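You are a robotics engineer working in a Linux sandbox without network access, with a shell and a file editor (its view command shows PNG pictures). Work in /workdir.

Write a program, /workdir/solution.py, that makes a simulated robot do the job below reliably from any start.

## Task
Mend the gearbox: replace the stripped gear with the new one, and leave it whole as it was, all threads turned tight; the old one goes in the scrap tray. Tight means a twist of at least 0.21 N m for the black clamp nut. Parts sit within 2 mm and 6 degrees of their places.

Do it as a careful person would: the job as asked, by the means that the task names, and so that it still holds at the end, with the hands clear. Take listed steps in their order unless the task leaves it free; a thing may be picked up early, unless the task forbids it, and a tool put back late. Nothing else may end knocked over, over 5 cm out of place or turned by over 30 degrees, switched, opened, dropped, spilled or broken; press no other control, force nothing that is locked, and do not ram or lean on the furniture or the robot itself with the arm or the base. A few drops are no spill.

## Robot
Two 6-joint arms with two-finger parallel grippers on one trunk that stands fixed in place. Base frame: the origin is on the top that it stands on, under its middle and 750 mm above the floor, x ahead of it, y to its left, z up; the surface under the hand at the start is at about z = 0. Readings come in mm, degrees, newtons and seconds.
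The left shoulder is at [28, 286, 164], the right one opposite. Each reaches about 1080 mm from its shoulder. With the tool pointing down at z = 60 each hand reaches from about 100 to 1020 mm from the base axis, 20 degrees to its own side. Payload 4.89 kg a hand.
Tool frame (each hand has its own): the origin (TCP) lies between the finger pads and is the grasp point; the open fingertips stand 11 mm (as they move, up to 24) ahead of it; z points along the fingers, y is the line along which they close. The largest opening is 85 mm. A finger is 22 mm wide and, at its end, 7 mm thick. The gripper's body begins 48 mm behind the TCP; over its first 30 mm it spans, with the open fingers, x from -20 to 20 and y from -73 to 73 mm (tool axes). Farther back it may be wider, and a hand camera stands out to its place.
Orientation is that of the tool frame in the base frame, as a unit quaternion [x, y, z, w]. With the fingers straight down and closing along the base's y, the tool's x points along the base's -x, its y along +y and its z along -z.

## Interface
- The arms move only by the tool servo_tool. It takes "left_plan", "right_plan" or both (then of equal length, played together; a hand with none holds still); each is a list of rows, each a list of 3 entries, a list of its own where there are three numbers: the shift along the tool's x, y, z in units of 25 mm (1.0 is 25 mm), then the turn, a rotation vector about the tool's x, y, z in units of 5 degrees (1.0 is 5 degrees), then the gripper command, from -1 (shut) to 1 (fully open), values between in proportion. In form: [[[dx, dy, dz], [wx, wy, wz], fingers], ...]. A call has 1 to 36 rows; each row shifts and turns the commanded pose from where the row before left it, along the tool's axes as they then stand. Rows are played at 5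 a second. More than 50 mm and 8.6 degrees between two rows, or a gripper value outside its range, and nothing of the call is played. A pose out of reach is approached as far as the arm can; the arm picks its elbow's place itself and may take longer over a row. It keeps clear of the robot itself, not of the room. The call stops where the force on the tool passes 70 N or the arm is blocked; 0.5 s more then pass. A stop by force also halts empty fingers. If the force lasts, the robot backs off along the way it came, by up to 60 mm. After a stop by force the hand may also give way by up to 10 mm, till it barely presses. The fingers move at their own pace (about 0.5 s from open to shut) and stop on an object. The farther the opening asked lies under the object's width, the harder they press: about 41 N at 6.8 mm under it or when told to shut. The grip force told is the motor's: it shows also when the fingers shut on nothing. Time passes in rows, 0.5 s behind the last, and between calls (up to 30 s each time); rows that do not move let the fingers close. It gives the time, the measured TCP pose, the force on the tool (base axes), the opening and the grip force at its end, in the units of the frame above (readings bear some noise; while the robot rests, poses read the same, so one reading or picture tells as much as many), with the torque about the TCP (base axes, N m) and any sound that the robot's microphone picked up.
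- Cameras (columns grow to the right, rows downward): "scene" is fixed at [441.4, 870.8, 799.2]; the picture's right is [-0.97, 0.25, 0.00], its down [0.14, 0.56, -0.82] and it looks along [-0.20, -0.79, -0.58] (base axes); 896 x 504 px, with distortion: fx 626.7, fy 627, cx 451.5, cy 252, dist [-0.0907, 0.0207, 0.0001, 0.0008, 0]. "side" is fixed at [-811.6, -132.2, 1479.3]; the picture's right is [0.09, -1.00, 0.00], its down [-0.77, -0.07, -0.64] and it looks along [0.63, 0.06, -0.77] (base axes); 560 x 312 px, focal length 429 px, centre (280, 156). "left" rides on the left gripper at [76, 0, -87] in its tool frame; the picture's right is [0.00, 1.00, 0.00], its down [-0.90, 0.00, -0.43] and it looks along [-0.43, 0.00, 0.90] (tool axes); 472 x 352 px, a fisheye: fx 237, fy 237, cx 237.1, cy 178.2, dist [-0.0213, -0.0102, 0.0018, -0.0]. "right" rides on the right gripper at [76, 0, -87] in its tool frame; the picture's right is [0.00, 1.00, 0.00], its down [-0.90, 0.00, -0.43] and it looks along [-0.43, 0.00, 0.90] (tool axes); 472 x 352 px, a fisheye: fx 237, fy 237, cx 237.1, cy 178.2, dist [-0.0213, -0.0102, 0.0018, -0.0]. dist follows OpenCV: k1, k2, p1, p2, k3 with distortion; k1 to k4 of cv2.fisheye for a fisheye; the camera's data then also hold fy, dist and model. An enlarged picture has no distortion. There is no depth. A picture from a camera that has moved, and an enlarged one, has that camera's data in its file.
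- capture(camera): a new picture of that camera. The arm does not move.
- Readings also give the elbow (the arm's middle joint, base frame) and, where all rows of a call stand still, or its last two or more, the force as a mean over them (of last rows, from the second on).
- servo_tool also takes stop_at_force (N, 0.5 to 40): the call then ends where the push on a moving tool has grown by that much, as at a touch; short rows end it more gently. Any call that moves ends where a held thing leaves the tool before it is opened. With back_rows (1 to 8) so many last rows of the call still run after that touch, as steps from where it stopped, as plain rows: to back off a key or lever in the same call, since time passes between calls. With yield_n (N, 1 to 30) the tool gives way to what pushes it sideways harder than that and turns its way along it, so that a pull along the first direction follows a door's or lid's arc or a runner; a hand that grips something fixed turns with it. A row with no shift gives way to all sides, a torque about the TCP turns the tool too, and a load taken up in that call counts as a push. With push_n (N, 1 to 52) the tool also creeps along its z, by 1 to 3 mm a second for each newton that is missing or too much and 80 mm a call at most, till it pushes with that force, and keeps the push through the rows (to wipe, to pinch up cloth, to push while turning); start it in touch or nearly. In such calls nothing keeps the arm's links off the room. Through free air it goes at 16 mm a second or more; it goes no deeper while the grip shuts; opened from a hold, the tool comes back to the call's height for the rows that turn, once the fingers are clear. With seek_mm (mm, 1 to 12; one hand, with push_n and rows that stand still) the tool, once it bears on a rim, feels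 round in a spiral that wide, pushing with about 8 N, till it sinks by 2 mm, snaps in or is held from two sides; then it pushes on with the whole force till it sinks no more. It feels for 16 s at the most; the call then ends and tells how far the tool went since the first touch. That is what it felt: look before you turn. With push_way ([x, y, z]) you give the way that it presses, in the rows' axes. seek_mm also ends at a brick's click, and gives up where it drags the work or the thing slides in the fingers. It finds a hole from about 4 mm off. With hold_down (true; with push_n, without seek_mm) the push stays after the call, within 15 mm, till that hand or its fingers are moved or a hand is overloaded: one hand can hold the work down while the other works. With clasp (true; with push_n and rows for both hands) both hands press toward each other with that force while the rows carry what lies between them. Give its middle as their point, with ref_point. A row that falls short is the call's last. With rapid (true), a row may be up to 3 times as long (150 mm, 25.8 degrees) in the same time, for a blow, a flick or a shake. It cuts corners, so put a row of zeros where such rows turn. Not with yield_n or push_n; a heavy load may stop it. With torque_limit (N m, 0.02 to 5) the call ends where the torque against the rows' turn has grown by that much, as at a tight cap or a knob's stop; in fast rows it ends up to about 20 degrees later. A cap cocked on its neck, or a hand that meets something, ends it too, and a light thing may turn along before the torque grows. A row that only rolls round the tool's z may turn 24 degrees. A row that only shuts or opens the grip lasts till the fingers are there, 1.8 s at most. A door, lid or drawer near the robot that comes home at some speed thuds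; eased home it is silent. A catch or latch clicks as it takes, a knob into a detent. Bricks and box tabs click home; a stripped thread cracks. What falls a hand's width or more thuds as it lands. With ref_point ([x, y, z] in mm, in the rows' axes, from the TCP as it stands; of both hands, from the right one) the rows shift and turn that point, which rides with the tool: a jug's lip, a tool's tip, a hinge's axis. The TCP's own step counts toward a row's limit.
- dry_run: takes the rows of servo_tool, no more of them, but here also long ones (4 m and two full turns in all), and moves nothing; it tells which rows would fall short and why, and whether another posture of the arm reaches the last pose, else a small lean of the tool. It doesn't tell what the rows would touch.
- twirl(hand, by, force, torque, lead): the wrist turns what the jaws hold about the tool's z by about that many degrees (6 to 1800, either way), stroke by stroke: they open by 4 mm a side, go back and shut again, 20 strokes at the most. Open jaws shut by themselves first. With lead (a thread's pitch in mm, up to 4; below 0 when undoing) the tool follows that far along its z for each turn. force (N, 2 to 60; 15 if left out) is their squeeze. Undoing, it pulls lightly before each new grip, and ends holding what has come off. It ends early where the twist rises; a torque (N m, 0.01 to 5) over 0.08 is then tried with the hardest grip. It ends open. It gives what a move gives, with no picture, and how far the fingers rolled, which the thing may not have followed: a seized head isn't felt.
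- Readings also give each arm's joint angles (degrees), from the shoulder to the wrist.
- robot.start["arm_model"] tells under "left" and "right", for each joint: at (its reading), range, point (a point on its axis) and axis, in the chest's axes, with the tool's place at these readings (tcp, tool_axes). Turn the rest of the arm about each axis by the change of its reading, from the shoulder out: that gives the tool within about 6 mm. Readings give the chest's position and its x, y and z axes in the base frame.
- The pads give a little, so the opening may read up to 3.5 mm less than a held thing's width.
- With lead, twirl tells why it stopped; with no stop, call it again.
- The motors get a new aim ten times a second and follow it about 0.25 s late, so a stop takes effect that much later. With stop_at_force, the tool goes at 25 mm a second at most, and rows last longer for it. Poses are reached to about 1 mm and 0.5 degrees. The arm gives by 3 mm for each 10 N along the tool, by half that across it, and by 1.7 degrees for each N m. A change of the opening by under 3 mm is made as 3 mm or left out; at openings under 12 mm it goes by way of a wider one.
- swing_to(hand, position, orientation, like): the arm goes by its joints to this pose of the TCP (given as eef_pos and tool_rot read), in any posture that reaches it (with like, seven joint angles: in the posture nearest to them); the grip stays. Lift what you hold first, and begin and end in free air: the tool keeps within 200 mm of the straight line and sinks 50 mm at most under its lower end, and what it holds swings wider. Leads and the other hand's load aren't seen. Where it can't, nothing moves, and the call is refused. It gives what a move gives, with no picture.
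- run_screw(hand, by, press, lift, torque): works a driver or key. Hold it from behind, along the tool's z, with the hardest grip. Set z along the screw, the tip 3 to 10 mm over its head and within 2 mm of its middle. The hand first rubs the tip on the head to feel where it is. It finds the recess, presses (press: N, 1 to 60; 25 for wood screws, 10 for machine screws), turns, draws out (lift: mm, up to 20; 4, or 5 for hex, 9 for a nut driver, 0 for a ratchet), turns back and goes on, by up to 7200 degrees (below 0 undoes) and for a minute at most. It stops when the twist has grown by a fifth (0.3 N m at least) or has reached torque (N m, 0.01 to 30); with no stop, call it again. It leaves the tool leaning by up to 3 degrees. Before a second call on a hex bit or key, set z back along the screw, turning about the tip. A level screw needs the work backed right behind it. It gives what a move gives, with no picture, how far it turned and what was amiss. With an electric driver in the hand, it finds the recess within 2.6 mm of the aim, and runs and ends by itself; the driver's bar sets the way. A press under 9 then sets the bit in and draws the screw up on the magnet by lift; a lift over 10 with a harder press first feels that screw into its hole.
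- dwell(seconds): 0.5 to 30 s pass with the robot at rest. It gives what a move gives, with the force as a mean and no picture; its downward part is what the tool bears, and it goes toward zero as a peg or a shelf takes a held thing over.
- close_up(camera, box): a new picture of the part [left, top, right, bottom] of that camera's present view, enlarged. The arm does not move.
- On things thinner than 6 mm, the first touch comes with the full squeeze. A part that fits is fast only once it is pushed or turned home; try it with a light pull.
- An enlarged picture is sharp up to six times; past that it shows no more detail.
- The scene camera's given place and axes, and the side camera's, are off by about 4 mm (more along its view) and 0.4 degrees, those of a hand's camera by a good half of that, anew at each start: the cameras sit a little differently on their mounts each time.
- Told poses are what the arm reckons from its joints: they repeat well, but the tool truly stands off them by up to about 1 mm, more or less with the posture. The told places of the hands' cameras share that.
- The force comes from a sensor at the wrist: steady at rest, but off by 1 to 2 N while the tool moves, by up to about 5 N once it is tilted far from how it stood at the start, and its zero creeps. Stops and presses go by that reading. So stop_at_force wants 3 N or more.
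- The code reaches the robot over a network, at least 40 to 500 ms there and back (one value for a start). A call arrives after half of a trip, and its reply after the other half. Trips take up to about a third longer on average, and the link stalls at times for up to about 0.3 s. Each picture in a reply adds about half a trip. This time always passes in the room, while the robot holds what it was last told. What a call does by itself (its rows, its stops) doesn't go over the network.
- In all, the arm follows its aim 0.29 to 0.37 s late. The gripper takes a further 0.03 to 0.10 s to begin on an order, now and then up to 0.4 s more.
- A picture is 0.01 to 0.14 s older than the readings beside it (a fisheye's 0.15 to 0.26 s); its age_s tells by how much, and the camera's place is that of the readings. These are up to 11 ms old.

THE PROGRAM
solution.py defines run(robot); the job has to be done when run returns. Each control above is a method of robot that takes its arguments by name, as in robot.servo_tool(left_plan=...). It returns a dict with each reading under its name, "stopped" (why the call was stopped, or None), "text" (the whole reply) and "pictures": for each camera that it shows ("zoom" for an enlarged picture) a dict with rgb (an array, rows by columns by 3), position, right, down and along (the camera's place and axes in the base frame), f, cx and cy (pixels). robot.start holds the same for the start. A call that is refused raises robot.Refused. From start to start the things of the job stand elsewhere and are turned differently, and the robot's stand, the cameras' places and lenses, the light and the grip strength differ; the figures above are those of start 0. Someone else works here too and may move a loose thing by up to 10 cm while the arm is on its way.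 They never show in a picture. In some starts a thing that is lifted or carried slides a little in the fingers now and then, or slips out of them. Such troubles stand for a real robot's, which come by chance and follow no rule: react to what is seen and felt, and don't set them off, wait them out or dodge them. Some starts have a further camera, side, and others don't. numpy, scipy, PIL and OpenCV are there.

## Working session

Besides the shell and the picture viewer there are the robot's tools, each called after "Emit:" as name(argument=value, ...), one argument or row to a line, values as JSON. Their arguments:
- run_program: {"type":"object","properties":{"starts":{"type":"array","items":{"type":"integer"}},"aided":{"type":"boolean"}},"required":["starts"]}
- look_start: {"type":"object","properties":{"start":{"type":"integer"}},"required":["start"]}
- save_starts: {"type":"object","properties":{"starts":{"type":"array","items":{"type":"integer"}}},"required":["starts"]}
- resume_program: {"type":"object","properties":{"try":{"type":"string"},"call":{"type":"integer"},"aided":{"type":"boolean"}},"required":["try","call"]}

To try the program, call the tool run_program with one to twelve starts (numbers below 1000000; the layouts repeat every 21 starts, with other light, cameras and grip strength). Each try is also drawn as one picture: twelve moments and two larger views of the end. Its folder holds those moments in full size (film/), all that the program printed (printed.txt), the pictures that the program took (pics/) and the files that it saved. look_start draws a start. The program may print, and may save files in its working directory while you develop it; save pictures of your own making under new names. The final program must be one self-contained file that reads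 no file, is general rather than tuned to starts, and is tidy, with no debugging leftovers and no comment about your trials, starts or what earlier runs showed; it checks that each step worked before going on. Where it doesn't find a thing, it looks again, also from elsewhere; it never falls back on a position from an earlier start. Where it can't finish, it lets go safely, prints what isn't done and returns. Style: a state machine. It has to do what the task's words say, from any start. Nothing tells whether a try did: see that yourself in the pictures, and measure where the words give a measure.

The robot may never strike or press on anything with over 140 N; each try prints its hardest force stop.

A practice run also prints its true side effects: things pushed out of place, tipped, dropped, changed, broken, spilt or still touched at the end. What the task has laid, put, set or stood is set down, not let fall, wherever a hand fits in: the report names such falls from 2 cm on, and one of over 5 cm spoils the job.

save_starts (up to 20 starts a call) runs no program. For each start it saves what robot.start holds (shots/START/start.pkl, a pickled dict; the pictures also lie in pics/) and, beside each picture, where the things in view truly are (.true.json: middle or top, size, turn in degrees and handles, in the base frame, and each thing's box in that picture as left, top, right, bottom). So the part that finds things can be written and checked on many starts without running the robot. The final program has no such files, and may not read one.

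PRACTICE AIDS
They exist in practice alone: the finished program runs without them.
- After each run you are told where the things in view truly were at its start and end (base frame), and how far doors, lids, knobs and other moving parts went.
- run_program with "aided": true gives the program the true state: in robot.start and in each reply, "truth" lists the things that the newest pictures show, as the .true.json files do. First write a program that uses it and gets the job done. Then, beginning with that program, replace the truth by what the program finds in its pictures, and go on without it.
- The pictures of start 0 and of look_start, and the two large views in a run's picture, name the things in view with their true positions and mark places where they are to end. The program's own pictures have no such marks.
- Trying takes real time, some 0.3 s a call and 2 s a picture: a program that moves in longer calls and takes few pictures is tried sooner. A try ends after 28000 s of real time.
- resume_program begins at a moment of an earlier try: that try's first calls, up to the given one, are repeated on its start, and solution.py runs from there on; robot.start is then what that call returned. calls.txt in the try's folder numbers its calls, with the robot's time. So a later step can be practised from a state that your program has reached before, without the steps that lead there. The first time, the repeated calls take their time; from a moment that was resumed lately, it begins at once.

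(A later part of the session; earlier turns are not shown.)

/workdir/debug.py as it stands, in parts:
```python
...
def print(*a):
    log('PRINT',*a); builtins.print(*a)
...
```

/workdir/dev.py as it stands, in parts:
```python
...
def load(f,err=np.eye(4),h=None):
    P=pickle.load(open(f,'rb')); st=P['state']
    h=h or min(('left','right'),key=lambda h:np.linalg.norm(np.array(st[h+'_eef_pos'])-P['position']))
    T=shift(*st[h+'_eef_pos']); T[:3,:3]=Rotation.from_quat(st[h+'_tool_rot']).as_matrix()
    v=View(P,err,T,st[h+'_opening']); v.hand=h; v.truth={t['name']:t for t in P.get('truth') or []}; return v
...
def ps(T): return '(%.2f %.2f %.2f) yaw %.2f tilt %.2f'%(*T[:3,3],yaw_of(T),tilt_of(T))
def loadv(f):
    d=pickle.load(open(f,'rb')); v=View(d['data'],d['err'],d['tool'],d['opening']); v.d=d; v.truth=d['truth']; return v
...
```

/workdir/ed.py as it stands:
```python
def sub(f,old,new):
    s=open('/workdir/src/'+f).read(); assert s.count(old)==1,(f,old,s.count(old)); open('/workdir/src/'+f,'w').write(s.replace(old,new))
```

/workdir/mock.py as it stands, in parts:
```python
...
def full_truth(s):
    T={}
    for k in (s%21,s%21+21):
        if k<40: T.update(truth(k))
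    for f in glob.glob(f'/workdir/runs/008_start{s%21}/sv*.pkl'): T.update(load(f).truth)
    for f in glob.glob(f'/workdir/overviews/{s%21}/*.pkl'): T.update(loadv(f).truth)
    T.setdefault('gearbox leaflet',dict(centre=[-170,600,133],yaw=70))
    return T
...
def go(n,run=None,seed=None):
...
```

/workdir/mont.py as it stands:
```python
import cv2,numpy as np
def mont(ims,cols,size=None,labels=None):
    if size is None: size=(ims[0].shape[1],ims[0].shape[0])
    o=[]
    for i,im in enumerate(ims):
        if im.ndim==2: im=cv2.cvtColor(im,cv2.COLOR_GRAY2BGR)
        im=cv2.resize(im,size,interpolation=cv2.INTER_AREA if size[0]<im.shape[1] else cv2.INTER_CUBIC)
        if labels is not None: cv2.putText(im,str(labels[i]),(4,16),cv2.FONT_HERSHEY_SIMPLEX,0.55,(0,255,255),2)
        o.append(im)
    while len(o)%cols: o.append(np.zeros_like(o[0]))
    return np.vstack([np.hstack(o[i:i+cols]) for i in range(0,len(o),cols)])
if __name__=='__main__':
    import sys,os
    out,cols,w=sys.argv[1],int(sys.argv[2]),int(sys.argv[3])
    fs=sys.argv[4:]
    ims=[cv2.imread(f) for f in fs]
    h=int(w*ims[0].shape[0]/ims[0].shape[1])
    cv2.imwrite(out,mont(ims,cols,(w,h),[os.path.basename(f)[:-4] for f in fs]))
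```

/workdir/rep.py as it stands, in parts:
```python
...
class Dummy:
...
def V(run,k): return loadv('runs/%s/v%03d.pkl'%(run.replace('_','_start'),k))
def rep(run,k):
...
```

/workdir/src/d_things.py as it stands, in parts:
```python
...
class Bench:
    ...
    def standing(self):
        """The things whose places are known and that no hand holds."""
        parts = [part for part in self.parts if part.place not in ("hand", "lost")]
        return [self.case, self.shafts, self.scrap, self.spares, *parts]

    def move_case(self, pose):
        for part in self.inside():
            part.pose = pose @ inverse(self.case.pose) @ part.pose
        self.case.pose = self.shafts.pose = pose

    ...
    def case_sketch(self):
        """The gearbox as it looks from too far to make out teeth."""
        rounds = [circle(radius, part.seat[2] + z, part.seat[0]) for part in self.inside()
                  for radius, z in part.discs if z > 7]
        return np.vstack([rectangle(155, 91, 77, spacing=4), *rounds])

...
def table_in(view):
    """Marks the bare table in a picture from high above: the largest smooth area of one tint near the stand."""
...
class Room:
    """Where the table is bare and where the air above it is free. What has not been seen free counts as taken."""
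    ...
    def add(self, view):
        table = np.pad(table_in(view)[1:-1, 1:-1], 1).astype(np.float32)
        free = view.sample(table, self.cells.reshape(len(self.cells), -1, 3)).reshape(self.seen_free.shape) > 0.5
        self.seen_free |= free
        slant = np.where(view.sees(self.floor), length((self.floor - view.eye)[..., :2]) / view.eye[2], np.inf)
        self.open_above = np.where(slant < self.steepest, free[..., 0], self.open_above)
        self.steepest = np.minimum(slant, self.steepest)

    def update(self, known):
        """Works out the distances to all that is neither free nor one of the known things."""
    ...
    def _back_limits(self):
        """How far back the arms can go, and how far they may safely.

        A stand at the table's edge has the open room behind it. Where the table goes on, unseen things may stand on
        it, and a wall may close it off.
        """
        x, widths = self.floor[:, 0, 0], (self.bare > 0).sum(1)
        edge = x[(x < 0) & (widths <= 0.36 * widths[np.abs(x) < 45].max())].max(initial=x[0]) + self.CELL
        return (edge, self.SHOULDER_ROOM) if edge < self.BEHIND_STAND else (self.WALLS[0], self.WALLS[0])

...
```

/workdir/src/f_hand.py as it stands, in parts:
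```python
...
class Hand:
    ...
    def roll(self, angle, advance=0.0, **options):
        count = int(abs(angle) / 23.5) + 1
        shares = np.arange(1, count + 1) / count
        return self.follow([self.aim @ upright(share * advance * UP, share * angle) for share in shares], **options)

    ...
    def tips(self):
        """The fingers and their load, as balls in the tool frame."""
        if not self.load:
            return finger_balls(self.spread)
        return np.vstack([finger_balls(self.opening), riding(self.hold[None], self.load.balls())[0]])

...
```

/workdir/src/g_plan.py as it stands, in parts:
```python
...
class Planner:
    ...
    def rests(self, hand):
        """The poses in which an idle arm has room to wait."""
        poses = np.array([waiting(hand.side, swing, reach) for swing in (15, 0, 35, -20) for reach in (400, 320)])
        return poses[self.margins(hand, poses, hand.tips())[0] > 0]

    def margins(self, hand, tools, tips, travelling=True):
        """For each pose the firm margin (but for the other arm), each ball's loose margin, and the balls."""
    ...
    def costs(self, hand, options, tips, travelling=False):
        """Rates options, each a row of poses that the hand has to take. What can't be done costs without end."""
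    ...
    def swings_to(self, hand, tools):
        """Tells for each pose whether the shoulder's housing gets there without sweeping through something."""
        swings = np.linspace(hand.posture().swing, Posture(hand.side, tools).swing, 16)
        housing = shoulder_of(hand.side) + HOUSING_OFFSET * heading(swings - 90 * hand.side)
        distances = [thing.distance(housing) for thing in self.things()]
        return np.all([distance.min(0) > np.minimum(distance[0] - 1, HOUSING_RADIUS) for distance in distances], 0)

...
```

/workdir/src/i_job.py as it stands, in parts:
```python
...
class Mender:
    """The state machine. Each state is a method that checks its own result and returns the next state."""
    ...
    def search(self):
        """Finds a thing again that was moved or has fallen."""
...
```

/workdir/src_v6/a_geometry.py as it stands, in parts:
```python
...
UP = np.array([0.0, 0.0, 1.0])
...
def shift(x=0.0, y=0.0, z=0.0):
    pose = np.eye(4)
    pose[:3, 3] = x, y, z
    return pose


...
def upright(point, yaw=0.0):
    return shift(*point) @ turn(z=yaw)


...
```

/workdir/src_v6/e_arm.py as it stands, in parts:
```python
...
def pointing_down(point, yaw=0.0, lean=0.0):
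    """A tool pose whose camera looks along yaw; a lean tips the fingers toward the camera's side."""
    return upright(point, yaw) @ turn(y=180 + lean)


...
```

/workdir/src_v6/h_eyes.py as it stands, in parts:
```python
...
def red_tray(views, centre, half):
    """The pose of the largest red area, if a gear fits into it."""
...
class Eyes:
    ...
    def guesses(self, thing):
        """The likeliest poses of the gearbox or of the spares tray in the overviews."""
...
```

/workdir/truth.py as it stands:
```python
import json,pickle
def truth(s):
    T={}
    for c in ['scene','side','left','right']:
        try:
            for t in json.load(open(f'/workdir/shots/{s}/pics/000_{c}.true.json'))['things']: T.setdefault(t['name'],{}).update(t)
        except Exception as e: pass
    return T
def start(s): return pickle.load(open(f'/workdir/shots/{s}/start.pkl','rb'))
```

```bash
cd /workdir && cat src/b_view.py; sed -n 1,200p src/c_edges.py; cat rep.py; python3 -c "
from dev import *
ims=[loadv('runs/035_start516/v%03d.pkl'%k).rgb[...,::-1] for k in range(1,7)]
cv2.imwrite('v/a.jpg',mont(ims,3))
"
```

```text
# ---------------------------------------------------------------------------------------------- pictures

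def fingertip(opening):
    """How far the fingertips stand ahead of the TCP at this opening."""
    return float(np.interp(opening, [0, 28, 36, 50, 68, 85], [24.0, 23.7, 22.8, 20.7, 16.8, 11.0]))


class View:
    """A hand camera's picture, with the poses of the camera and of its hand."""

    def __init__(self, data, mount_error, tool, opening):
        self.data = data
        self.rgb = data["rgb"]
        self.told = shift(*data["position"])
        axes = np.column_stack([data["right"], data["down"], data["along"]])
        self.told[:3, :3] = Rotation.from_matrix(axes).as_matrix()
        self.pose = self.told @ mount_error
        self.tool, self.opening = tool, opening
        self.screens, self.edge_maps = [], {}
        self.tone = cv2.GaussianBlur(np.log(self.rgb.astype(np.float32) + 25), (0, 0), 0.8)

    @property
    def eye(self):
        return self.pose[:3, 3]

    def pixels(self, local):
        """Where points, given in the camera's frame, lie in the picture."""
        flat, depth = local[..., :2], local[..., 2:]
        if self.data.get("model") == "fisheye":
            off_axis = np.maximum(length(flat), 1e-9)[..., None]
            angle = np.minimum(np.arctan2(off_axis, depth), 1.5)
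            flat = flat / off_axis * angle * np.polyval([*self.data["dist"][::-1], 1], angle ** 2)
        else:
            flat = flat / np.maximum(depth, 1.0)
        focal = [self.data["f"], self.data.get("fy", self.data["f"])]
        return flat * focal + [self.data["cx"] - 0.5, self.data["cy"] - 0.5]

    def project(self, points):
        return self.pixels(carried(inverse(self.pose), points))

    def scale(self, point):
        """Pixels to the millimetre at this point."""
        return self.data["f"] / length(np.asarray(point) - self.eye)

    def sees(self, points):
        """Which points lie in the picture, hidden neither by the gripper nor by a disc listed in screens."""
        local = carried(inverse(self.pose), points)
        spot = self.pixels(local)
        seen = ((spot > 3) & (spot < np.array(self.rgb.shape[1::-1]) - 4)).all(-1)
        seen &= local[..., 2] > 0.53 * length(local)
        to_tool = inverse(self.tool)
        tip = fingertip(self.opening)
        for x, reach, thickness in ((11, tip + 1, 11), (0, tip + 1, 11), (-11, tip + 1, 11), (8, tip - 22, 30),
                                    (-8, tip - 22, 30), (18, tip - 38, 50), (-18, tip - 38, 50)):
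            before, hit = self._crossing(to_tool, points, 0, x)
            side = np.abs(hit[..., 1]) - self.opening / 2
            finger = (side > -1) & (side < thickness) & (hit[..., 2] < reach)
            seen &= ~(before & (finger | (hit[..., 2] < -42)))
        for pose, radius in self.screens:
            before, hit = self._crossing(inverse(pose), points, 2, 0)
            seen &= ~(before & (length(hit) < radius))
        return seen

    def _crossing(self, to_frame, points, axis, level):
        """Where the rays to points cross a coordinate plane of a frame, and whether they do so on their way."""
        eye = carried(to_frame, self.eye)
        ray = carried(to_frame, points) - eye
        share = (level - eye[axis]) / np.where(np.abs(ray[..., axis]) < 1e-6, 1e-6, ray[..., axis])
        return (share > 0) & (share < 0.997), eye + ray * share[..., None]

    def sample(self, image, points):
        spot = self.project(points).astype(np.float32)
        return cv2.remap(image, spot[..., 0], spot[..., 1], cv2.INTER_LINEAR, borderMode=cv2.BORDER_REPLICATE)


def screened(views, screens):
    views = [copy.copy(view) for view in views]
    for view in views:
        view.screens = screens
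    return views


def grid(centre, half, step):
    """A level grid of points that reaches half (one length, or one each for x and y) from its centre."""
    counts = np.round(np.broadcast_to(half, 2) / step)
    x, y = np.meshgrid(*(np.arange(-count, count + 1) * step for count in counts), indexing="ij")
    return np.dstack([x, y, np.zeros_like(x)]) + centre


# ---------------------------------------------------------------------------------------------- outlines
# An outline is an array of edge points, each given by three vectors: its place, the way in which the edge runs,
# and the side from which it shows. A side longer than one stands for a flank, which shows only in a grazing view.

BACKLASH, ADDENDUM, DEDENDUM = 0.11, 1.74, 2.48


def edges(points, tangents, sides=UP):
    return np.stack(np.broadcast_arrays(points, tangents, sides), 1)


def from_beside(outline):
    return edges(outline[:, 0], outline[:, 1], np.cross(outline[:, 1], UP))


def from_beneath(outline):
    return edges(outline[:, 0], outline[:, 1], -UP)


def placed(pose, outline):
    return outline @ pose[:3, :3].T + np.outer([1, 0, 0], pose[:3, 3])


def circle(radius, z, x=0.0):
    outward = heading(np.linspace(0, 360, int(24 + 2.5 * radius), endpoint=False))
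    return edges(outward * radius + [x, 0, z], np.cross(UP, outward))


def flanks(radius, low, high):
    """The lines along which a cylinder's wall may stand out against the background."""
    outward, heights = heading(np.arange(0, 360, 12)), np.arange(low, high + 0.1)
    return np.vstack([edges(radius * outward + z * UP, UP, 5 * outward) for z in heights])


def teeth(count, z, phase=0.0):
    """The face of an involute gear of module 2, whose pitch radius equals its count; a tooth points along phase."""
    def involute(radius):
        pressure = np.arccos(np.minimum(1, count * np.cos(np.radians(20)) / radius))
        return np.tan(pressure) - pressure

    def flank(radius, side):
        half = (np.pi / 2 - BACKLASH) / count + involute(count) - involute(radius)
        return radius * heading(side * np.degrees(half))

    points = [(count + ADDENDUM) * heading(0), (count - DEDENDUM) * heading(180 / count)]
    tangents = [heading(90), heading(90 + 180 / count)]
    for radius, side in itertools.product(count + np.array([-1.6, -0.3, 0.9]), (1, -1)):
        points.append(flank(radius, side))
        tangents.append(side * unit(points[-1] - flank(radius + 0.05, side)))
    tooth = edges(points, tangents)
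    return np.vstack([placed(upright(z * UP, phase + 360 * k / count), tooth) for k in range(count)])


def rectangle(long, wide, z, x=0.0, corner=12.0, spacing=3.0):
    """The straight sides of a rectangle with round corners."""
    sides = []
    for angle, reach, span in ((0, long, wide), (90, wide, long), (180, long, wide), (270, wide, long)):
        along = np.arange(corner - span / 2, span / 2 - corner + 0.1, spacing)
        sides.append(placed(upright([x, 0, 0], angle), edges([[reach / 2, y, z] for y in along], heading(90))))
    return np.vstack(sides)


def nudge(step):
    return shift(*step[:3]) @ turn(*step[3:])


def facing(eye, outline):
    points, tangents, sides = outline.transpose(1, 0, 2)
    squareness = (np.cross(tangents, unit(np.cross(eye - points, tangents))) * sides).sum(1)
    return (squareness > 0.05) & (squareness < 1.1)


def visible(view, outline, pose):
    there = placed(pose, outline)
    return outline[view.sees(there[:, 0]) & facing(view.eye, there)]


def edge_frames(view, outline):
    """Where an outline's points lie in a picture, and the directions across its edge there."""
    spots = view.project(outline[:, 0])
    along = unit(view.project(outline[:, 0] + 0.2 * outline[:, 1]) - spots)
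    return spots, along[:, ::-1] * [1, -1]


def find_edges(view, spots, across, reach):
    """For each spot the offset in pixels of the likeliest edge within reach, and that edge's strength."""
    steps = np.arange(-np.ceil(reach) - 1.5, np.ceil(reach) + 1.6, 0.5)
    line = (spots[:, None] + steps[None, :, None] * across[:, None]).astype(np.float32)
    profile = sum(cv2.remap(view.tone, *np.moveaxis(line + np.float32(k * across[:, None, ::-1] * [1, -1]), -1, 0),
                            cv2.INTER_CUBIC, borderMode=cv2.BORDER_REPLICATE) for k in (-1, 0, 1)) / 3
    slope = length(profile[:, 2:] - profile[:, :-2])
    before, here, after, steps = slope[:, :-2], slope[:, 1:-1], slope[:, 2:], steps[2:-2]
    merit = np.sqrt(here) * ((here >= before) & (here > after)) * np.exp(-(steps / reach) ** 2)
    pick = np.arange(len(spots)), merit.argmax(1)
    bend = np.minimum(before[pick] - 2 * here[pick] + after[pick], -1e-6)
    offset = steps[pick[1]] + np.clip(0.25 * (before[pick] - after[pick]) / bend, -0.25, 0.25)
    return offset, here[pick] * (merit[pick] > 0)


def match(view, outline, pose, reach):
    """Pairs the visible points of a part's outline with edges: gives points, edge spots, directions, weights."""
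    outline = visible(view, outline, pose)
    if len(outline) < 6:
        return None
    spots, across = edge_frames(view, placed(pose, outline))
    scale = view.scale(carried(pose, outline[:, 0].mean(0)))
    offset, strength = find_edges(view, spots, across, max(2.0, reach * scale))
    weight = strength ** 2 / (strength ** 2 + 0.035 ** 2)
    return outline[:, 0], spots + across * offset[:, None], across, weight, scale


def fit(views, outline, pose, leeway, reaches=(1.5, 0.8, 0.5, 0.4), mount_leeway=None):
    """Moves a pose until the outline lies on the views' edges.

    leeway tells how far each of the pose's six values may be off, in its own frame. With mount_leeway the
    error of the camera's mount is fitted too, and given as well.
    """
    spread = np.array([*leeway, *(mount_leeway or [0] * 6)], float)
    free = np.flatnonzero(spread)
    step = np.zeros(12)
    cameras = [view.pose for view in views]

    def misses(step, pairs):
        part, mount = pose @ nudge(step[:6]), nudge(step[6:])
        return np.concatenate([((view.pixels(carried(inverse(camera @ mount) @ part, points)) - found) * across).sum(1)
                               for view, camera, (points, found, across, _, _) in pairs])

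    for reach in reaches:
        pairs = [(view, camera, match(view, outline, pose @ nudge(step[:6]), reach))
                 for view, camera in zip(views, cameras)]
        pairs = [pair for pair in pairs if pair[2]]
        if not pairs:
            break
        trust = np.concatenate([pair[2][3] for pair in pairs])
        slack = np.concatenate([np.full(len(pair[2][3]), max(0.5, 0.35 * reach * pair[2][4])) for pair in pairs])
        miss = misses(step, pairs)
        slopes = np.column_stack([(misses(step + 0.01 * np.eye(12)[k], pairs) - miss) / 0.01 for k in free])
        change = np.zeros(len(free))
        for _ in range(6):
            weighted = slopes.T * trust / (slack ** 2 + (miss + slopes @ change) ** 2) / 3
            change = -np.linalg.solve(weighted @ slopes + np.diag(spread[free] ** -2),
                                      weighted @ miss + step[free] / spread[free] ** 2)
        step[free] += change
        for view, camera in zip(views, cameras):
            view.pose = camera @ nudge(step[6:])
    fitted = pose @ nudge(step[:6])
    return (fitted, nudge(step[6:])) if mount_leeway else fitted


def edge_map(tone, blur, faint):
    """A picture's edges as complex numbers: the size tells how clear, the angle twice the way they run."""
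    tone = cv2.GaussianBlur(tone, (0, 0), blur)
    slope = (cv2.Sobel(tone, -1, 0, 1) - 1j * cv2.Sobel(tone, -1, 1, 0)) / 8
    strongest = cv2.dilate((np.abs(slope) ** 2).sum(2), np.ones((3, 3)))
    return (slope ** 2).sum(2) / (strongest + faint ** 2)


def agreements(view, outline, pose, moves):
    """How well an outline lies on a picture's edges after each of several small moves."""
    shown = placed(pose, visible(view, outline, pose))
    if len(shown) < 6:
        return np.zeros(len(moves))
    (spots, across), centre = edge_frames(view, shown), shown[:, 0].mean(0)
    spots = spots[:, None] + view.project(centre + moves) - view.project(centre)
    blur = round(max(0.9, 0.2 * view.scale(centre)), 1)
    if blur not in view.edge_maps:
        view.edge_maps[blur] = edge_map(view.tone, blur, 0.004)
    found = ndimage.map_coordinates(view.edge_maps[blur], spots.T[::-1], order=1)
    wanted = -(across @ [1, 1j]) ** 2
    return (found.conj() @ (wanted - wanted.mean())).real / max(len(shown), min(0.15 * len(outline), 100))


def agreement(view, outline, pose):
    """About 0 where the thing is not, 0.5 to 0.8 where it is."""
    return float(agreements(view, outline, pose, np.zeros((1, 3)))[0])


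def triangulate(views, outline, pose, reach, slack=1.5):
    """Shifts a pose to where the views show the outline. Gives it, and the views moved a little so that they agree."""
    planes = np.array([tipping(UP, pose[:3, 3] - view.eye)[:3, :2].T for view in views])
    steps = grid(0, reach, 0.4)[..., :2].reshape(-1, 2)
    scores = np.array([agreements(view, outline, pose, steps @ plane) for view, plane in zip(views, planes)])
    seen, trust = steps[(scores - 0.005 * length(steps)).argmax(1)], scores.max(1, keepdims=True).clip(0.01)
    common = np.linalg.lstsq((planes * trust[..., None]).reshape(-1, 3), (seen * trust).ravel(), rcond=0.05)[0]
    views = [copy.copy(view) for view in views]
    for view, plane, rest in zip(views, planes, planes @ common - seen):
        view.pose = shift(*unit(rest) * min(length(rest), slack) @ plane) @ view.pose
    return shift(*common) @ pose, views


def edge_field(views, points, step):
    """The views' edges on a plane grid, with angles that count from its first axis to its second."""
    total, count = 0, 0
    for view in views:
        cell = step * view.scale(points.mean((0, 1)))
        tone = view.sample(cv2.GaussianBlur(view.tone, (0, 0), max(0.3, 0.5 * cell)), points)
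        seen = cv2.resize(view.sees(points[::4, ::4]).astype(np.float32), points.shape[1::-1])
        total, count = total - seen * edge_map(tone, 0.7, 0.025).conj(), count + seen
    return total / np.maximum(count, min(len(views), 1.5))

"""rebuild a Mender from a debug run: rep(run, view number) -> m with room, things by truth, hand at that view's tool"""
from dev import *
from truth import start
class Dummy:
    class Refused(Exception): pass
    def __init__(s): s.start=start(0)
    def dry_run(s,**k): return {'text':'ok'}
N={'pinion':'brass pinion','output gear':'orange output gear','cover':'clear gearbox cover','clamp nut':'black clamp nut'}
def V(run,k): return loadv('runs/%s/v%03d.pkl'%(run.replace('_','_start'),k))
def rep(run,k):
    m=Mender(Dummy()); b=m.bench; T={}
    for i in range(1,7): m.room.add(V(run,i))
    for i in range(1,k+1): T.update(V(run,i).truth)
    P=lambda k,z=0,c='centre':upright([*T[k][c][:2],z],T[k]['yaw'])
    b.move_case(P('gearbox case')); b.scrap.pose=P('gears scrap',0,'top')
    t0={}
    for i in range(1,9): t0.update(V(run,i).truth)
    b.spares.pose=upright([*t0['new gear']['centre'][:2],0],t0['new gear']['yaw'])
    for p in b.parts:
        t=T[N.get(p.name,p.name)]; p.pose=P(N.get(p.name,p.name),t['centre'][2]-p.size[2]/2)@shift(-p.middle); p.place='case' if t['centre'][2]>50 else 'table'
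    m.planner.things=b.standing; m.room.update([b.case,b.scrap,b.spares]); m.T=T
    for h in m.hands: h.aim=h.tool=m.planner.rests(h)[0]
    return m
```

View /workdir/v/a.jpg

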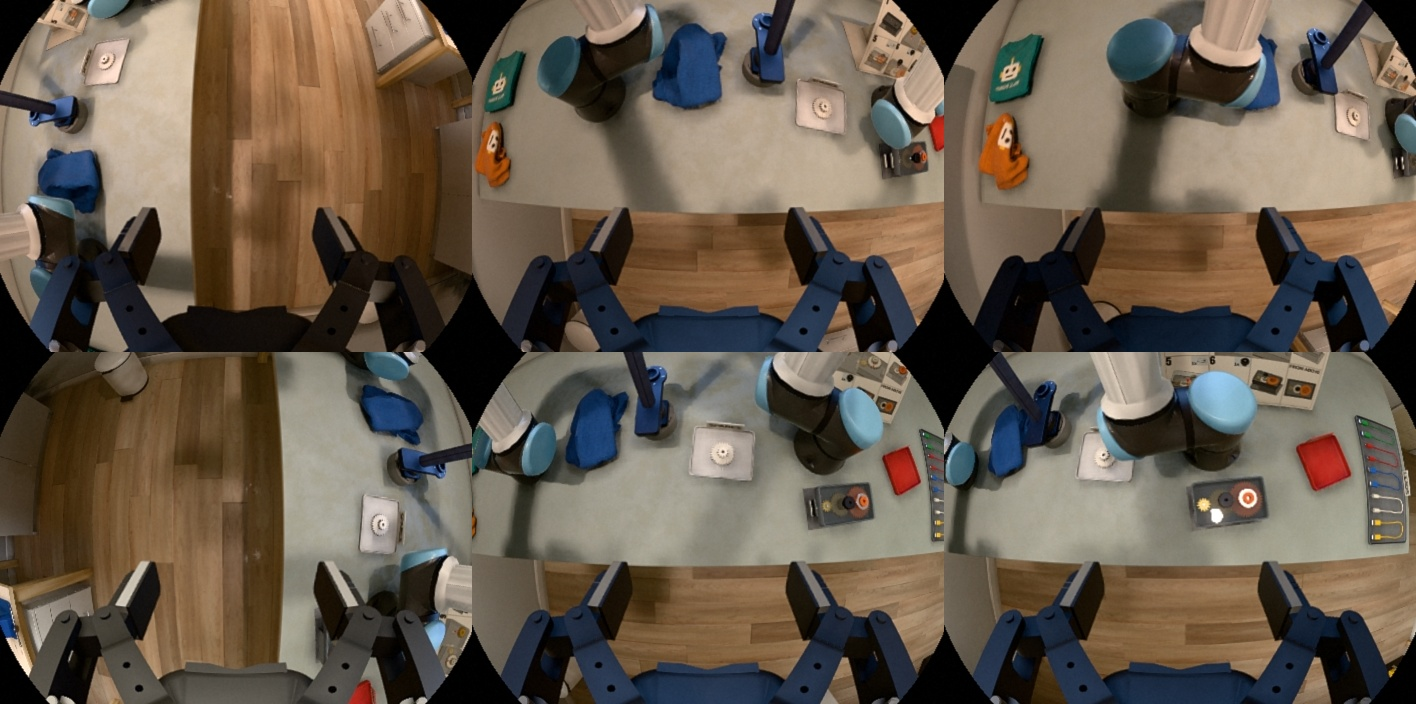

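```bash
cd /workdir && cat > t53.py <<'EOF'
from rep import *
m=Mender(Dummy()); b=m.bench; E=m.eyes
for i in range(1,7):
    v=V('035_516',i); m.room.add(v); E.overviews.append(v)
    h=[x for x in m.hands if x.name==v.d['hand']][0]; h.aim=h.tool=v.tool
scrap = red_tray(E.overviews, [300, 0], (380, 900)); print(ps(scrap))
print([(round(s,2),ps(p)) for s,p in search(E.overviews, b.case_sketch(), shift(x=300),(300,820), 3, np.arange(0, 360, 4), 3)])
cases,trays=E.guesses(b.case),E.guesses(b.spares)
for t in trays: print(ps(t))
b.scrap.pose, b.spares.pose = scrap, trays[0]; b.move_case(cases[0]); m.planner.things=b.standing; m.room.update(b.standing())
print(m.room.back,m.room.open_behind)
point=trays[0][:3,3]+14*UP
views = list(itertools.product(range(0, 360, 30), (15, 0, -15)))
tools = np.array([pointing_down(point, yaw, lean) @ shift(14, 0, -300) for yaw, lean in views])
for h in m.hands:
    print(h.name,len(m.planner.rests(h)),m.planner.margins(h,tools,h.tips())[0].round(), m.planner.swings_to(h,tools).astype(int),m.planner.costs(h,tools[:,None],h.tips(),True).round())
EOF
python3 t53.py
```

```text
(82.09 749.53 0.00) yaw 111.80 tilt 0.00
[(np.float64(0.37), '(210.00 450.00 0.00) yaw 96.00 tilt 0.00'), (np.float64(0.15), '(141.00 -819.00 0.00) yaw 48.00 tilt 0.00'), (np.float64(0.15), '(180.00 -771.00 0.00) yaw -124.00 tilt 0.00')]
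(87.00 159.00 0.00) yaw 84.00 tilt 0.00
(288.00 816.00 0.00) yaw 90.00 tilt 0.00
(327.00 462.00 0.00) yaw 96.00 tilt 0.00
(81.00 750.00 0.00) yaw 111.00 tilt 0.00
(420.00 -456.00 0.00) yaw 90.00 tilt 0.00
(12.00 -30.00 0.00) yaw 93.00 tilt 0.00
(279.00 -450.00 0.00) yaw 0.00 tilt 0.00
(207.00 -429.00 0.00) yaw 168.00 tilt 0.00
-100.0 -120.0
left 8 [-183. -190.  -75. -239. -185.  -82. -290. -182.  -90. -318. -183.  -94. -295. -187. -101. -150. -194. -124. -101. -201. -169.  -97. -207. -231. -102. -210. -272. -107. -210. -301. -117. -205. -337.
 -141. -198. -118.] [1 1 1 1 1 1 1 1 1 1 1 1 1 1 1 1 1 1 1 1 1 1 1 1 1 1 1 1 1 1 1 1 1 1 1 1] [inf inf inf inf inf inf inf inf inf inf inf inf inf inf inf inf inf inf inf inf inf inf inf inf inf inf inf inf inf inf inf inf inf inf inf inf]
right 8 [-43. -55. -68. -47. -54. -68. -52. -54. -76. -55. -53. -87. -58. -53. -73. -59. -53. -37. -64. -53. -40. -66. -53. -46. -72. -53. -51. -77. -54. -56. -65. -54. -58. -41. -55. -62.] [1 1 1 1 1 1 1 1 1 1 1 1 1 1 1 1 1 1 1 1 1 1 1 1 1 1 1 1 1 1 1 1 1 1 1 1] [inf inf inf inf inf inf inf inf inf inf inf inf inf inf inf inf inf inf inf inf inf inf inf inf inf inf inf inf inf inf inf inf inf inf inf inf]
```

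```bash
cd /workdir && cat > t54.py <<'EOF'
from rep import *
import sys
ims=[];labs=[]
for run in sys.argv[1:]:
    m=rep(run,8) if 0 else Mender(Dummy()); R=m.room
    for i in range(1,7): R.add(V(run,i))
    R.update([])
    H=((R.distances<0)*R.cells[...,2]+10*(R.distances<0)).max(2)
    im=np.dstack([H*0.85,(R.bare>0)*np.clip(60+R.bare,0,120),H*0.85]).astype(np.uint8)
    im[int((R.back-R.floor[0,0,0])/10),::2]=255
    ims.append(cv2.resize(im,None,fx=3,fy=3,interpolation=0)); labs.append('%s %d'%(run,R.back))
    x, widths = R.floor[:, 0, 0], (R.bare > 0).sum(1); print(run,R.back,widths[(x<50)&(x>-260)])
cv2.imwrite('v/a.jpg',mont(ims,2,labels=labs))
EOF
python3 t54.py 035_516 035_537 035_521 032_437 035_505 035_514
python3 -c "
from rep import *
ims=[]
for k in range(1,7):
    v=V('035_516',k); im=v.rgb[...,::-1].copy(); t=table_in(v); im[t]=im[t]//2+np.uint8([0,100,0]); ims.append(im)
cv2.imwrite('v/b.jpg',mont(ims,3))
"
```

```text
035_516 -230.0 [17 18 22 23 25 24 22 23 26 26 24 25 24 19 19 20 21 25 30 32 41 50 51 47 46 34 31 27 24 23]
035_537 -350.0 [ 76  89 100  97  85  80  76  75  71  67  66  63  62  59  49  47  46  50  52  52  52  67  72  67  66  55  52  48  49  49]
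035_521 -110.0 [ 0  0  0  0  0  0  0  0  0  0  0  0  5 20 64 75 74 74 73 74 74 74 75 75 77 77 79 80 82 83]
032_437 -110.0 [47 53 72 72 72 72 72 62 60 22 12 12 12 13 80 89 89 88 89 88 89 89 87 85 84 83 81 78 79 80]
035_505 -190.0 [ 9 10 11 12 14 15 16 16 16 15 15 15 16 15 16 16 17 17 17  9 45 80 81 81 81 81 81 83 85 87]
035_514 -190.0 [ 23  24  25  26  26  28  29  29  29  29  29  29  29  28  28  28  28  28  28  26  75 102  99  94  96  94  95  95  98 100]
```

View /workdir/v/a.jpg

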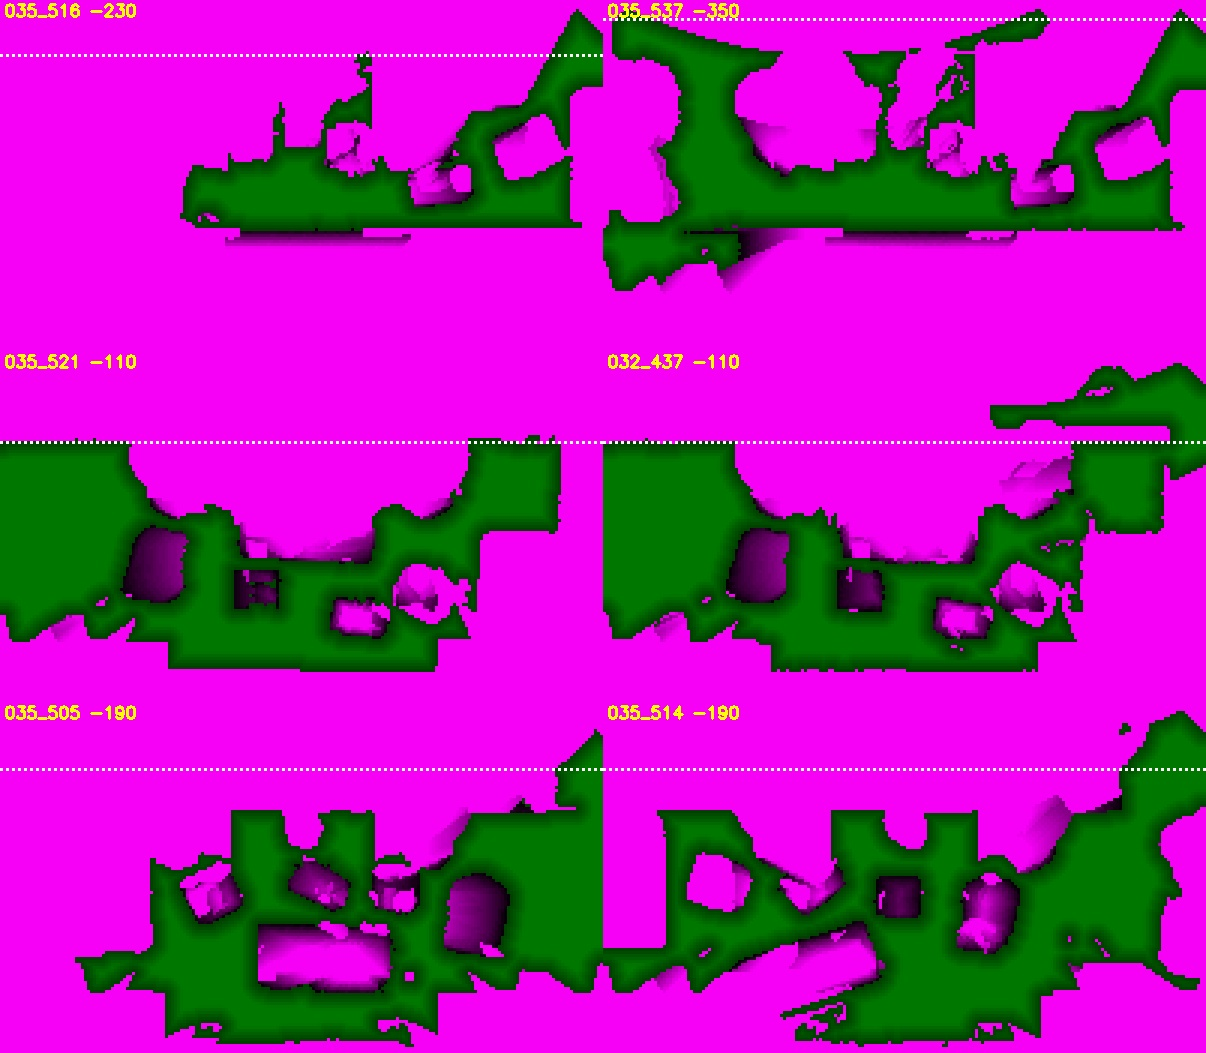

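View /workdir/v/b.jpg

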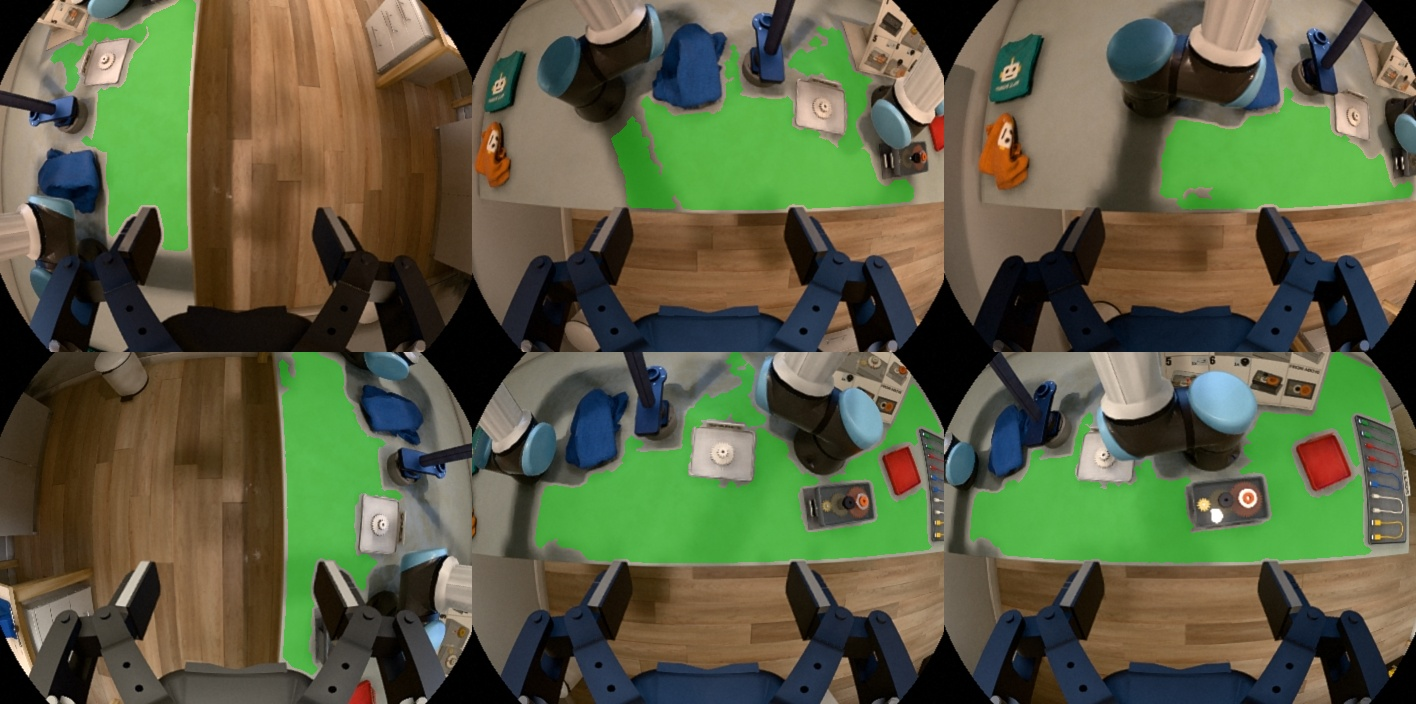

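```bash
cd /workdir && cat > t55.py <<'EOF'
from rep import *
import sys
k=int(sys.argv[1]); out={}
runs=sorted(d for d in glob.glob('runs/0[23]*_start*') if os.path.exists(d+'/v008.pkl') and int(d[5:8])>=22)
for d in runs[k::2]:
    run=d[5:].replace('start','')
    try:
        m=Mender(Dummy()); b=m.bench; R=m.room
        for i in range(1,7): R.add(V(run,i))
        from mock import full_truth
        T=full_truth(int(run[4:])); P=lambda k,z=0,c='centre':upright([*T[k][c][:2],z],T[k]['yaw'])
        b.move_case(P('gearbox case')); b.scrap.pose=P('gears scrap',0,'top'); b.spares.pose=P('new gear')
        R.update(b.standing()); out[run]=(R.bare>0,R.seen_free[...,0].copy(),R.back,R.open_behind)
    except Exception as e: print(run,e)
pickle.dump(out,open('/tmp/w%d.pkl'%k,'wb'))
EOF
export OMP_NUM_THREADS=1; (timeout 550 python3 t55.py 0 & timeout 550 python3 t55.py 1; wait); cat > t56.py <<'EOF'
from dev import *
D={**pickle.load(open('/tmp/w0.pkl','rb')),**pickle.load(open('/tmp/w1.pkl','rb'))}; x=Room().floor[:,0,0]; L={}
for run,(bare,free,back,ob) in D.items():
    w=free.sum(1).astype(float); near=w[np.abs(x)<45].max()
    drop=(w[3:]-w[:-3])/near; xs=x[:-3]; ok=(xs<0)&(xs>-260); i=np.where(ok,drop,-9).argmax()
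    L.setdefault(int(run[4:])%21,[]).append('%d|%d:%.2f/%.2f'%(back,xs[i],drop[i],w[i]/w[i+3]))
for k in sorted(L): print(k,' '.join(L[k]))
EOF
python3 t56.py
```

```text
0 -190|-60:0.94/0.03 -190|-60:0.97/0.00 -190|-70:0.88/0.00 -190|-60:0.94/0.00 -190|-60:0.96/0.00 -190|-60:0.97/0.00 -190|-60:0.99/0.00
1 -190|-70:0.78/0.19 -190|-60:1.00/0.00 -190|-60:0.84/0.16 -190|-50:0.65/0.28 -190|-60:0.87/0.00 -190|-60:1.00/0.00 -190|-60:1.00/0.00 -190|-60:1.00/0.00
2 -190|-60:0.91/0.00 -190|-60:1.00/0.00 -190|-60:0.77/0.11 -190|-60:0.88/0.00 -190|-70:0.89/0.00
3 -190|-60:0.92/0.00 -190|-70:0.98/0.00 -190|-60:0.75/0.16 -190|-60:0.90/0.00 -190|-70:0.96/0.00 -190|-60:0.95/0.02 -190|-60:0.86/0.00
4 -190|-60:0.98/0.00 -190|-60:0.83/0.00 -190|-70:0.87/0.00 -190|-60:0.99/0.00 -190|-60:0.91/0.03
5 -190|-60:1.00/0.00 -190|-70:1.00/0.00 -190|-60:0.98/0.00 -190|-60:0.92/0.04 -190|-60:0.96/0.00 -190|-60:0.96/0.02
6 -190|-60:0.79/0.00 -190|-60:0.85/0.00 -190|-60:1.00/0.00 -190|-60:0.93/0.00
7 -190|-60:0.99/0.00 -190|-60:1.00/0.00 -190|-60:1.00/0.00 -190|-60:0.94/0.00 -190|-60:1.00/0.00 -190|-60:0.98/0.00
8 -190|-60:0.93/0.00 -190|-60:1.00/0.00 -190|-60:1.00/0.00 -190|-60:1.00/0.00 -190|-60:1.00/0.00
9 -190|-60:0.96/0.00 -190|-60:1.00/0.00 -190|-60:1.00/0.00
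10 -190|-60:0.87/0.00 -190|-60:0.76/0.22 -190|-60:0.77/0.18 -190|-60:1.00/0.00 -190|-60:0.85/0.13 -190|-60:0.96/0.04 -190|-60:0.84/0.00 -190|-60:0.86/0.00
11 -190|-60:1.00/0.00 -190|-60:0.93/0.07 -190|-60:0.86/0.14 -190|-60:1.00/0.00 -190|-60:1.00/0.00 -190|-70:1.00/0.00 -190|-60:1.00/0.00
12 -330|-60:0.28/0.72 -230|-60:0.42/0.58 -350|-60:0.32/0.68 -240|-250:0.36/0.51 -390|-60:0.29/0.71 -350|-60:0.22/0.78 -360|-70:0.21/0.79 -350|-60:0.30/0.70
13 -190|-60:0.98/0.00 -190|-60:1.00/0.00 -190|-60:1.00/0.00 -190|-60:1.00/0.00 -190|-60:1.00/0.00 -190|-60:1.00/0.00 -190|-60:1.00/0.00
14 -190|-60:0.99/0.00 -190|-60:0.93/0.00 -190|-70:0.83/0.00
15 -190|-60:0.96/0.00 -190|-60:0.96/0.00 -190|-60:1.00/0.00 -190|-60:0.86/0.00 -190|-60:1.00/0.00 -190|-60:1.00/0.00
16 -190|-60:1.00/0.00 -190|-60:0.95/0.00
17 -120|-140:0.94/0.00 -120|-140:0.86/0.14 -110|-130:0.86/0.15 -110|-130:0.81/0.16 -110|-130:0.87/0.13 -110|-130:0.82/0.07
18 -190|-60:0.98/0.00 -190|-60:0.95/0.00 -190|-50:0.82/0.01
19 -190|-60:0.99/0.00 -190|-70:1.00/0.00
20 -190|-60:0.90/0.00 -190|-60:0.95/0.00 -190|-60:0.88/0.00 -190|-60:0.84/0.00
```

```bash
cd /workdir && cat > t56.py <<'EOF'
from dev import *
D={**pickle.load(open('/tmp/w0.pkl','rb')),**pickle.load(open('/tmp/w1.pkl','rb'))}; x=Room().floor[:,0,0]
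for n in (2,3,4):
  L={}
  for run,(bare,free,back,ob) in D.items():
    w=free.sum(1); near=w[np.abs(x)<45].max()
    drop=(np.roll(w,-n)-w)/near; edge=x[(x<0)&(drop>=.53)].max(initial=-360)+10
    k=int(run[4:])%21; L.setdefault(k if k in (12,17) else 0,[]).append((drop[x<0].max(),edge))
  for k in sorted(L): a=np.array(L[k]); print(n,k,np.sort(a[:,0])[[0,1,2,-2,-1]],np.unique(a[:,1]))
EOF
python3 t56.py
```

```text
2 0 [0.63 0.7  0.71 1.   1.  ] [-50. -40.]
2 12 [0.23 0.32 0.39 0.56 0.9 ] [-350.]
2 17 [0.71 0.78 0.78 0.83 0.94] [-120. -110.]
3 0 [0.65 0.75 0.76 1.   1.  ] [-50. -40.]
3 12 [0.28 0.42 0.43 0.7  1.  ] [-350.]
3 17 [0.81 0.82 0.86 0.87 0.94] [-120. -110.]
4 0 [0.66 0.74 0.77 1.   1.  ] [-50. -40.]
4 12 [0.35 0.4  0.45 0.74 1.04] [-350. -270.]
4 17 [0.81 0.87 0.87 0.89 0.94] [-120. -110.]
```

```bash
cd /workdir && python3 - <<'EOF'
from ed import sub
sub('d_things.py','''        it, and a wall may close it off.
        """
        x, widths = self.floor[:, 0, 0], (self.bare > 0).sum(1)
        edge = x[(x < 0) & (widths <= 0.36 * widths[np.abs(x) < 45].max())].max(initial=x[0]) + self.CELL
''','''        it, and where it then ends all at once, a wall may close it off.
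        """
        x, widths = self.floor[:, 0, 0], self.seen_free[..., 0].sum(1)
        ends = np.roll(widths, -2) - widths >= 0.52 * widths[np.abs(x) < 45].max()
        edge = x[(x < 0) & ends].max(initial=x[5]) + self.CELL
''')
EOF
./build.sh; export OMP_NUM_THREADS=1; python3 t53.py | tail -4 | cut -c1-500 & timeout 500 python3 -c "
from mock import *
go(12,'035_start516')"; wait; cat mockmove.py
```

```text
2192 solution.py
(207.00 -429.00 0.00) yaw 168.00 tilt 0.00
-350.0 -120.0
left 8 [ 67.  60.  68.  11.  65.  17. -40.  68.  10. -68.  67.  59. -45. -19. -31.  49.  56.  16.  81.  49.  81.  53.  43.  19.  64.  40. -22.  78.  40. -54. 110.  45. -87. 109.  52.  48.] [1 1 1 1 1 1 1 1 1 1 1 1 1 1 1 1 1 1 1 1 1 1 1 1 1 1 1 1 1 1 1 1 1 1 1 1] [  9.  97. 121.  21.  98. 136.  inf  96. 139.  inf  93. 104.  inf  inf  inf 129.  84.  52. 125.  81.   6. 124.  80.  13. 118.  81.  inf 103.  85.  inf  79.  90.  inf  46.  94. 129.]
right 8 [187.  80. -22. 134.  80. -22.  99.  82.  10.  89.  87.  62. 107.  93. 113.  51.  98. 165.  -5. 102. 185.  -1. 102. 120.  37.  18.   3.  50.  28.  11. 110.  89.  90. 151.  84.  52.] [1 1 1 1 1 1 1 1 1 1 1 1 1 1 1 1 1 1 1 1 1 1 1 1 1 1 1 1 1 1 1 1 1 1 1 1] [ 80. 120.  inf 104. 108.  inf  inf 107. 138.  inf 106. 104.  inf 107.  81. 131. 108.  66.  inf 127.  73.  inf  inf  97. 116.  inf  inf 104.  inf  inf  87. 133.  inf  76. 136. 120.]
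12 OK t579 n307 cpu43 -350.0 87 23 75 26 2 cla:r>(270,-60) cov:r15>(270,100) out:r15>(190,-60) str:r>(290,200) str:l45>s new:l30>(270,-140) new:r>c out:r15>c cov:r15>c cla:r>c H121 035_start516 None W0 {}
from mock import *
runs=[f[5:-8] for f in sorted(glob.glob('runs/0[23]*/log.txt')) if f[5:8]>='022' and os.path.exists(f[:-7]+'v007.pkl')]
runs=runs[::-1]
if len(sys.argv)>3: go(int(sys.argv[2].split('start')[1])%21,sys.argv[2],int(sys.argv[3])); sys.exit()
for i,run in list(enumerate(runs))[int(sys.argv[1])::2]:
    try: go(int(run.split('start')[1])%21,run,i+int(sys.argv[2]))
    except Exception as e:
        import traceback; print('CRASH',run,i,traceback.format_exc()[-600:],flush=True)
```

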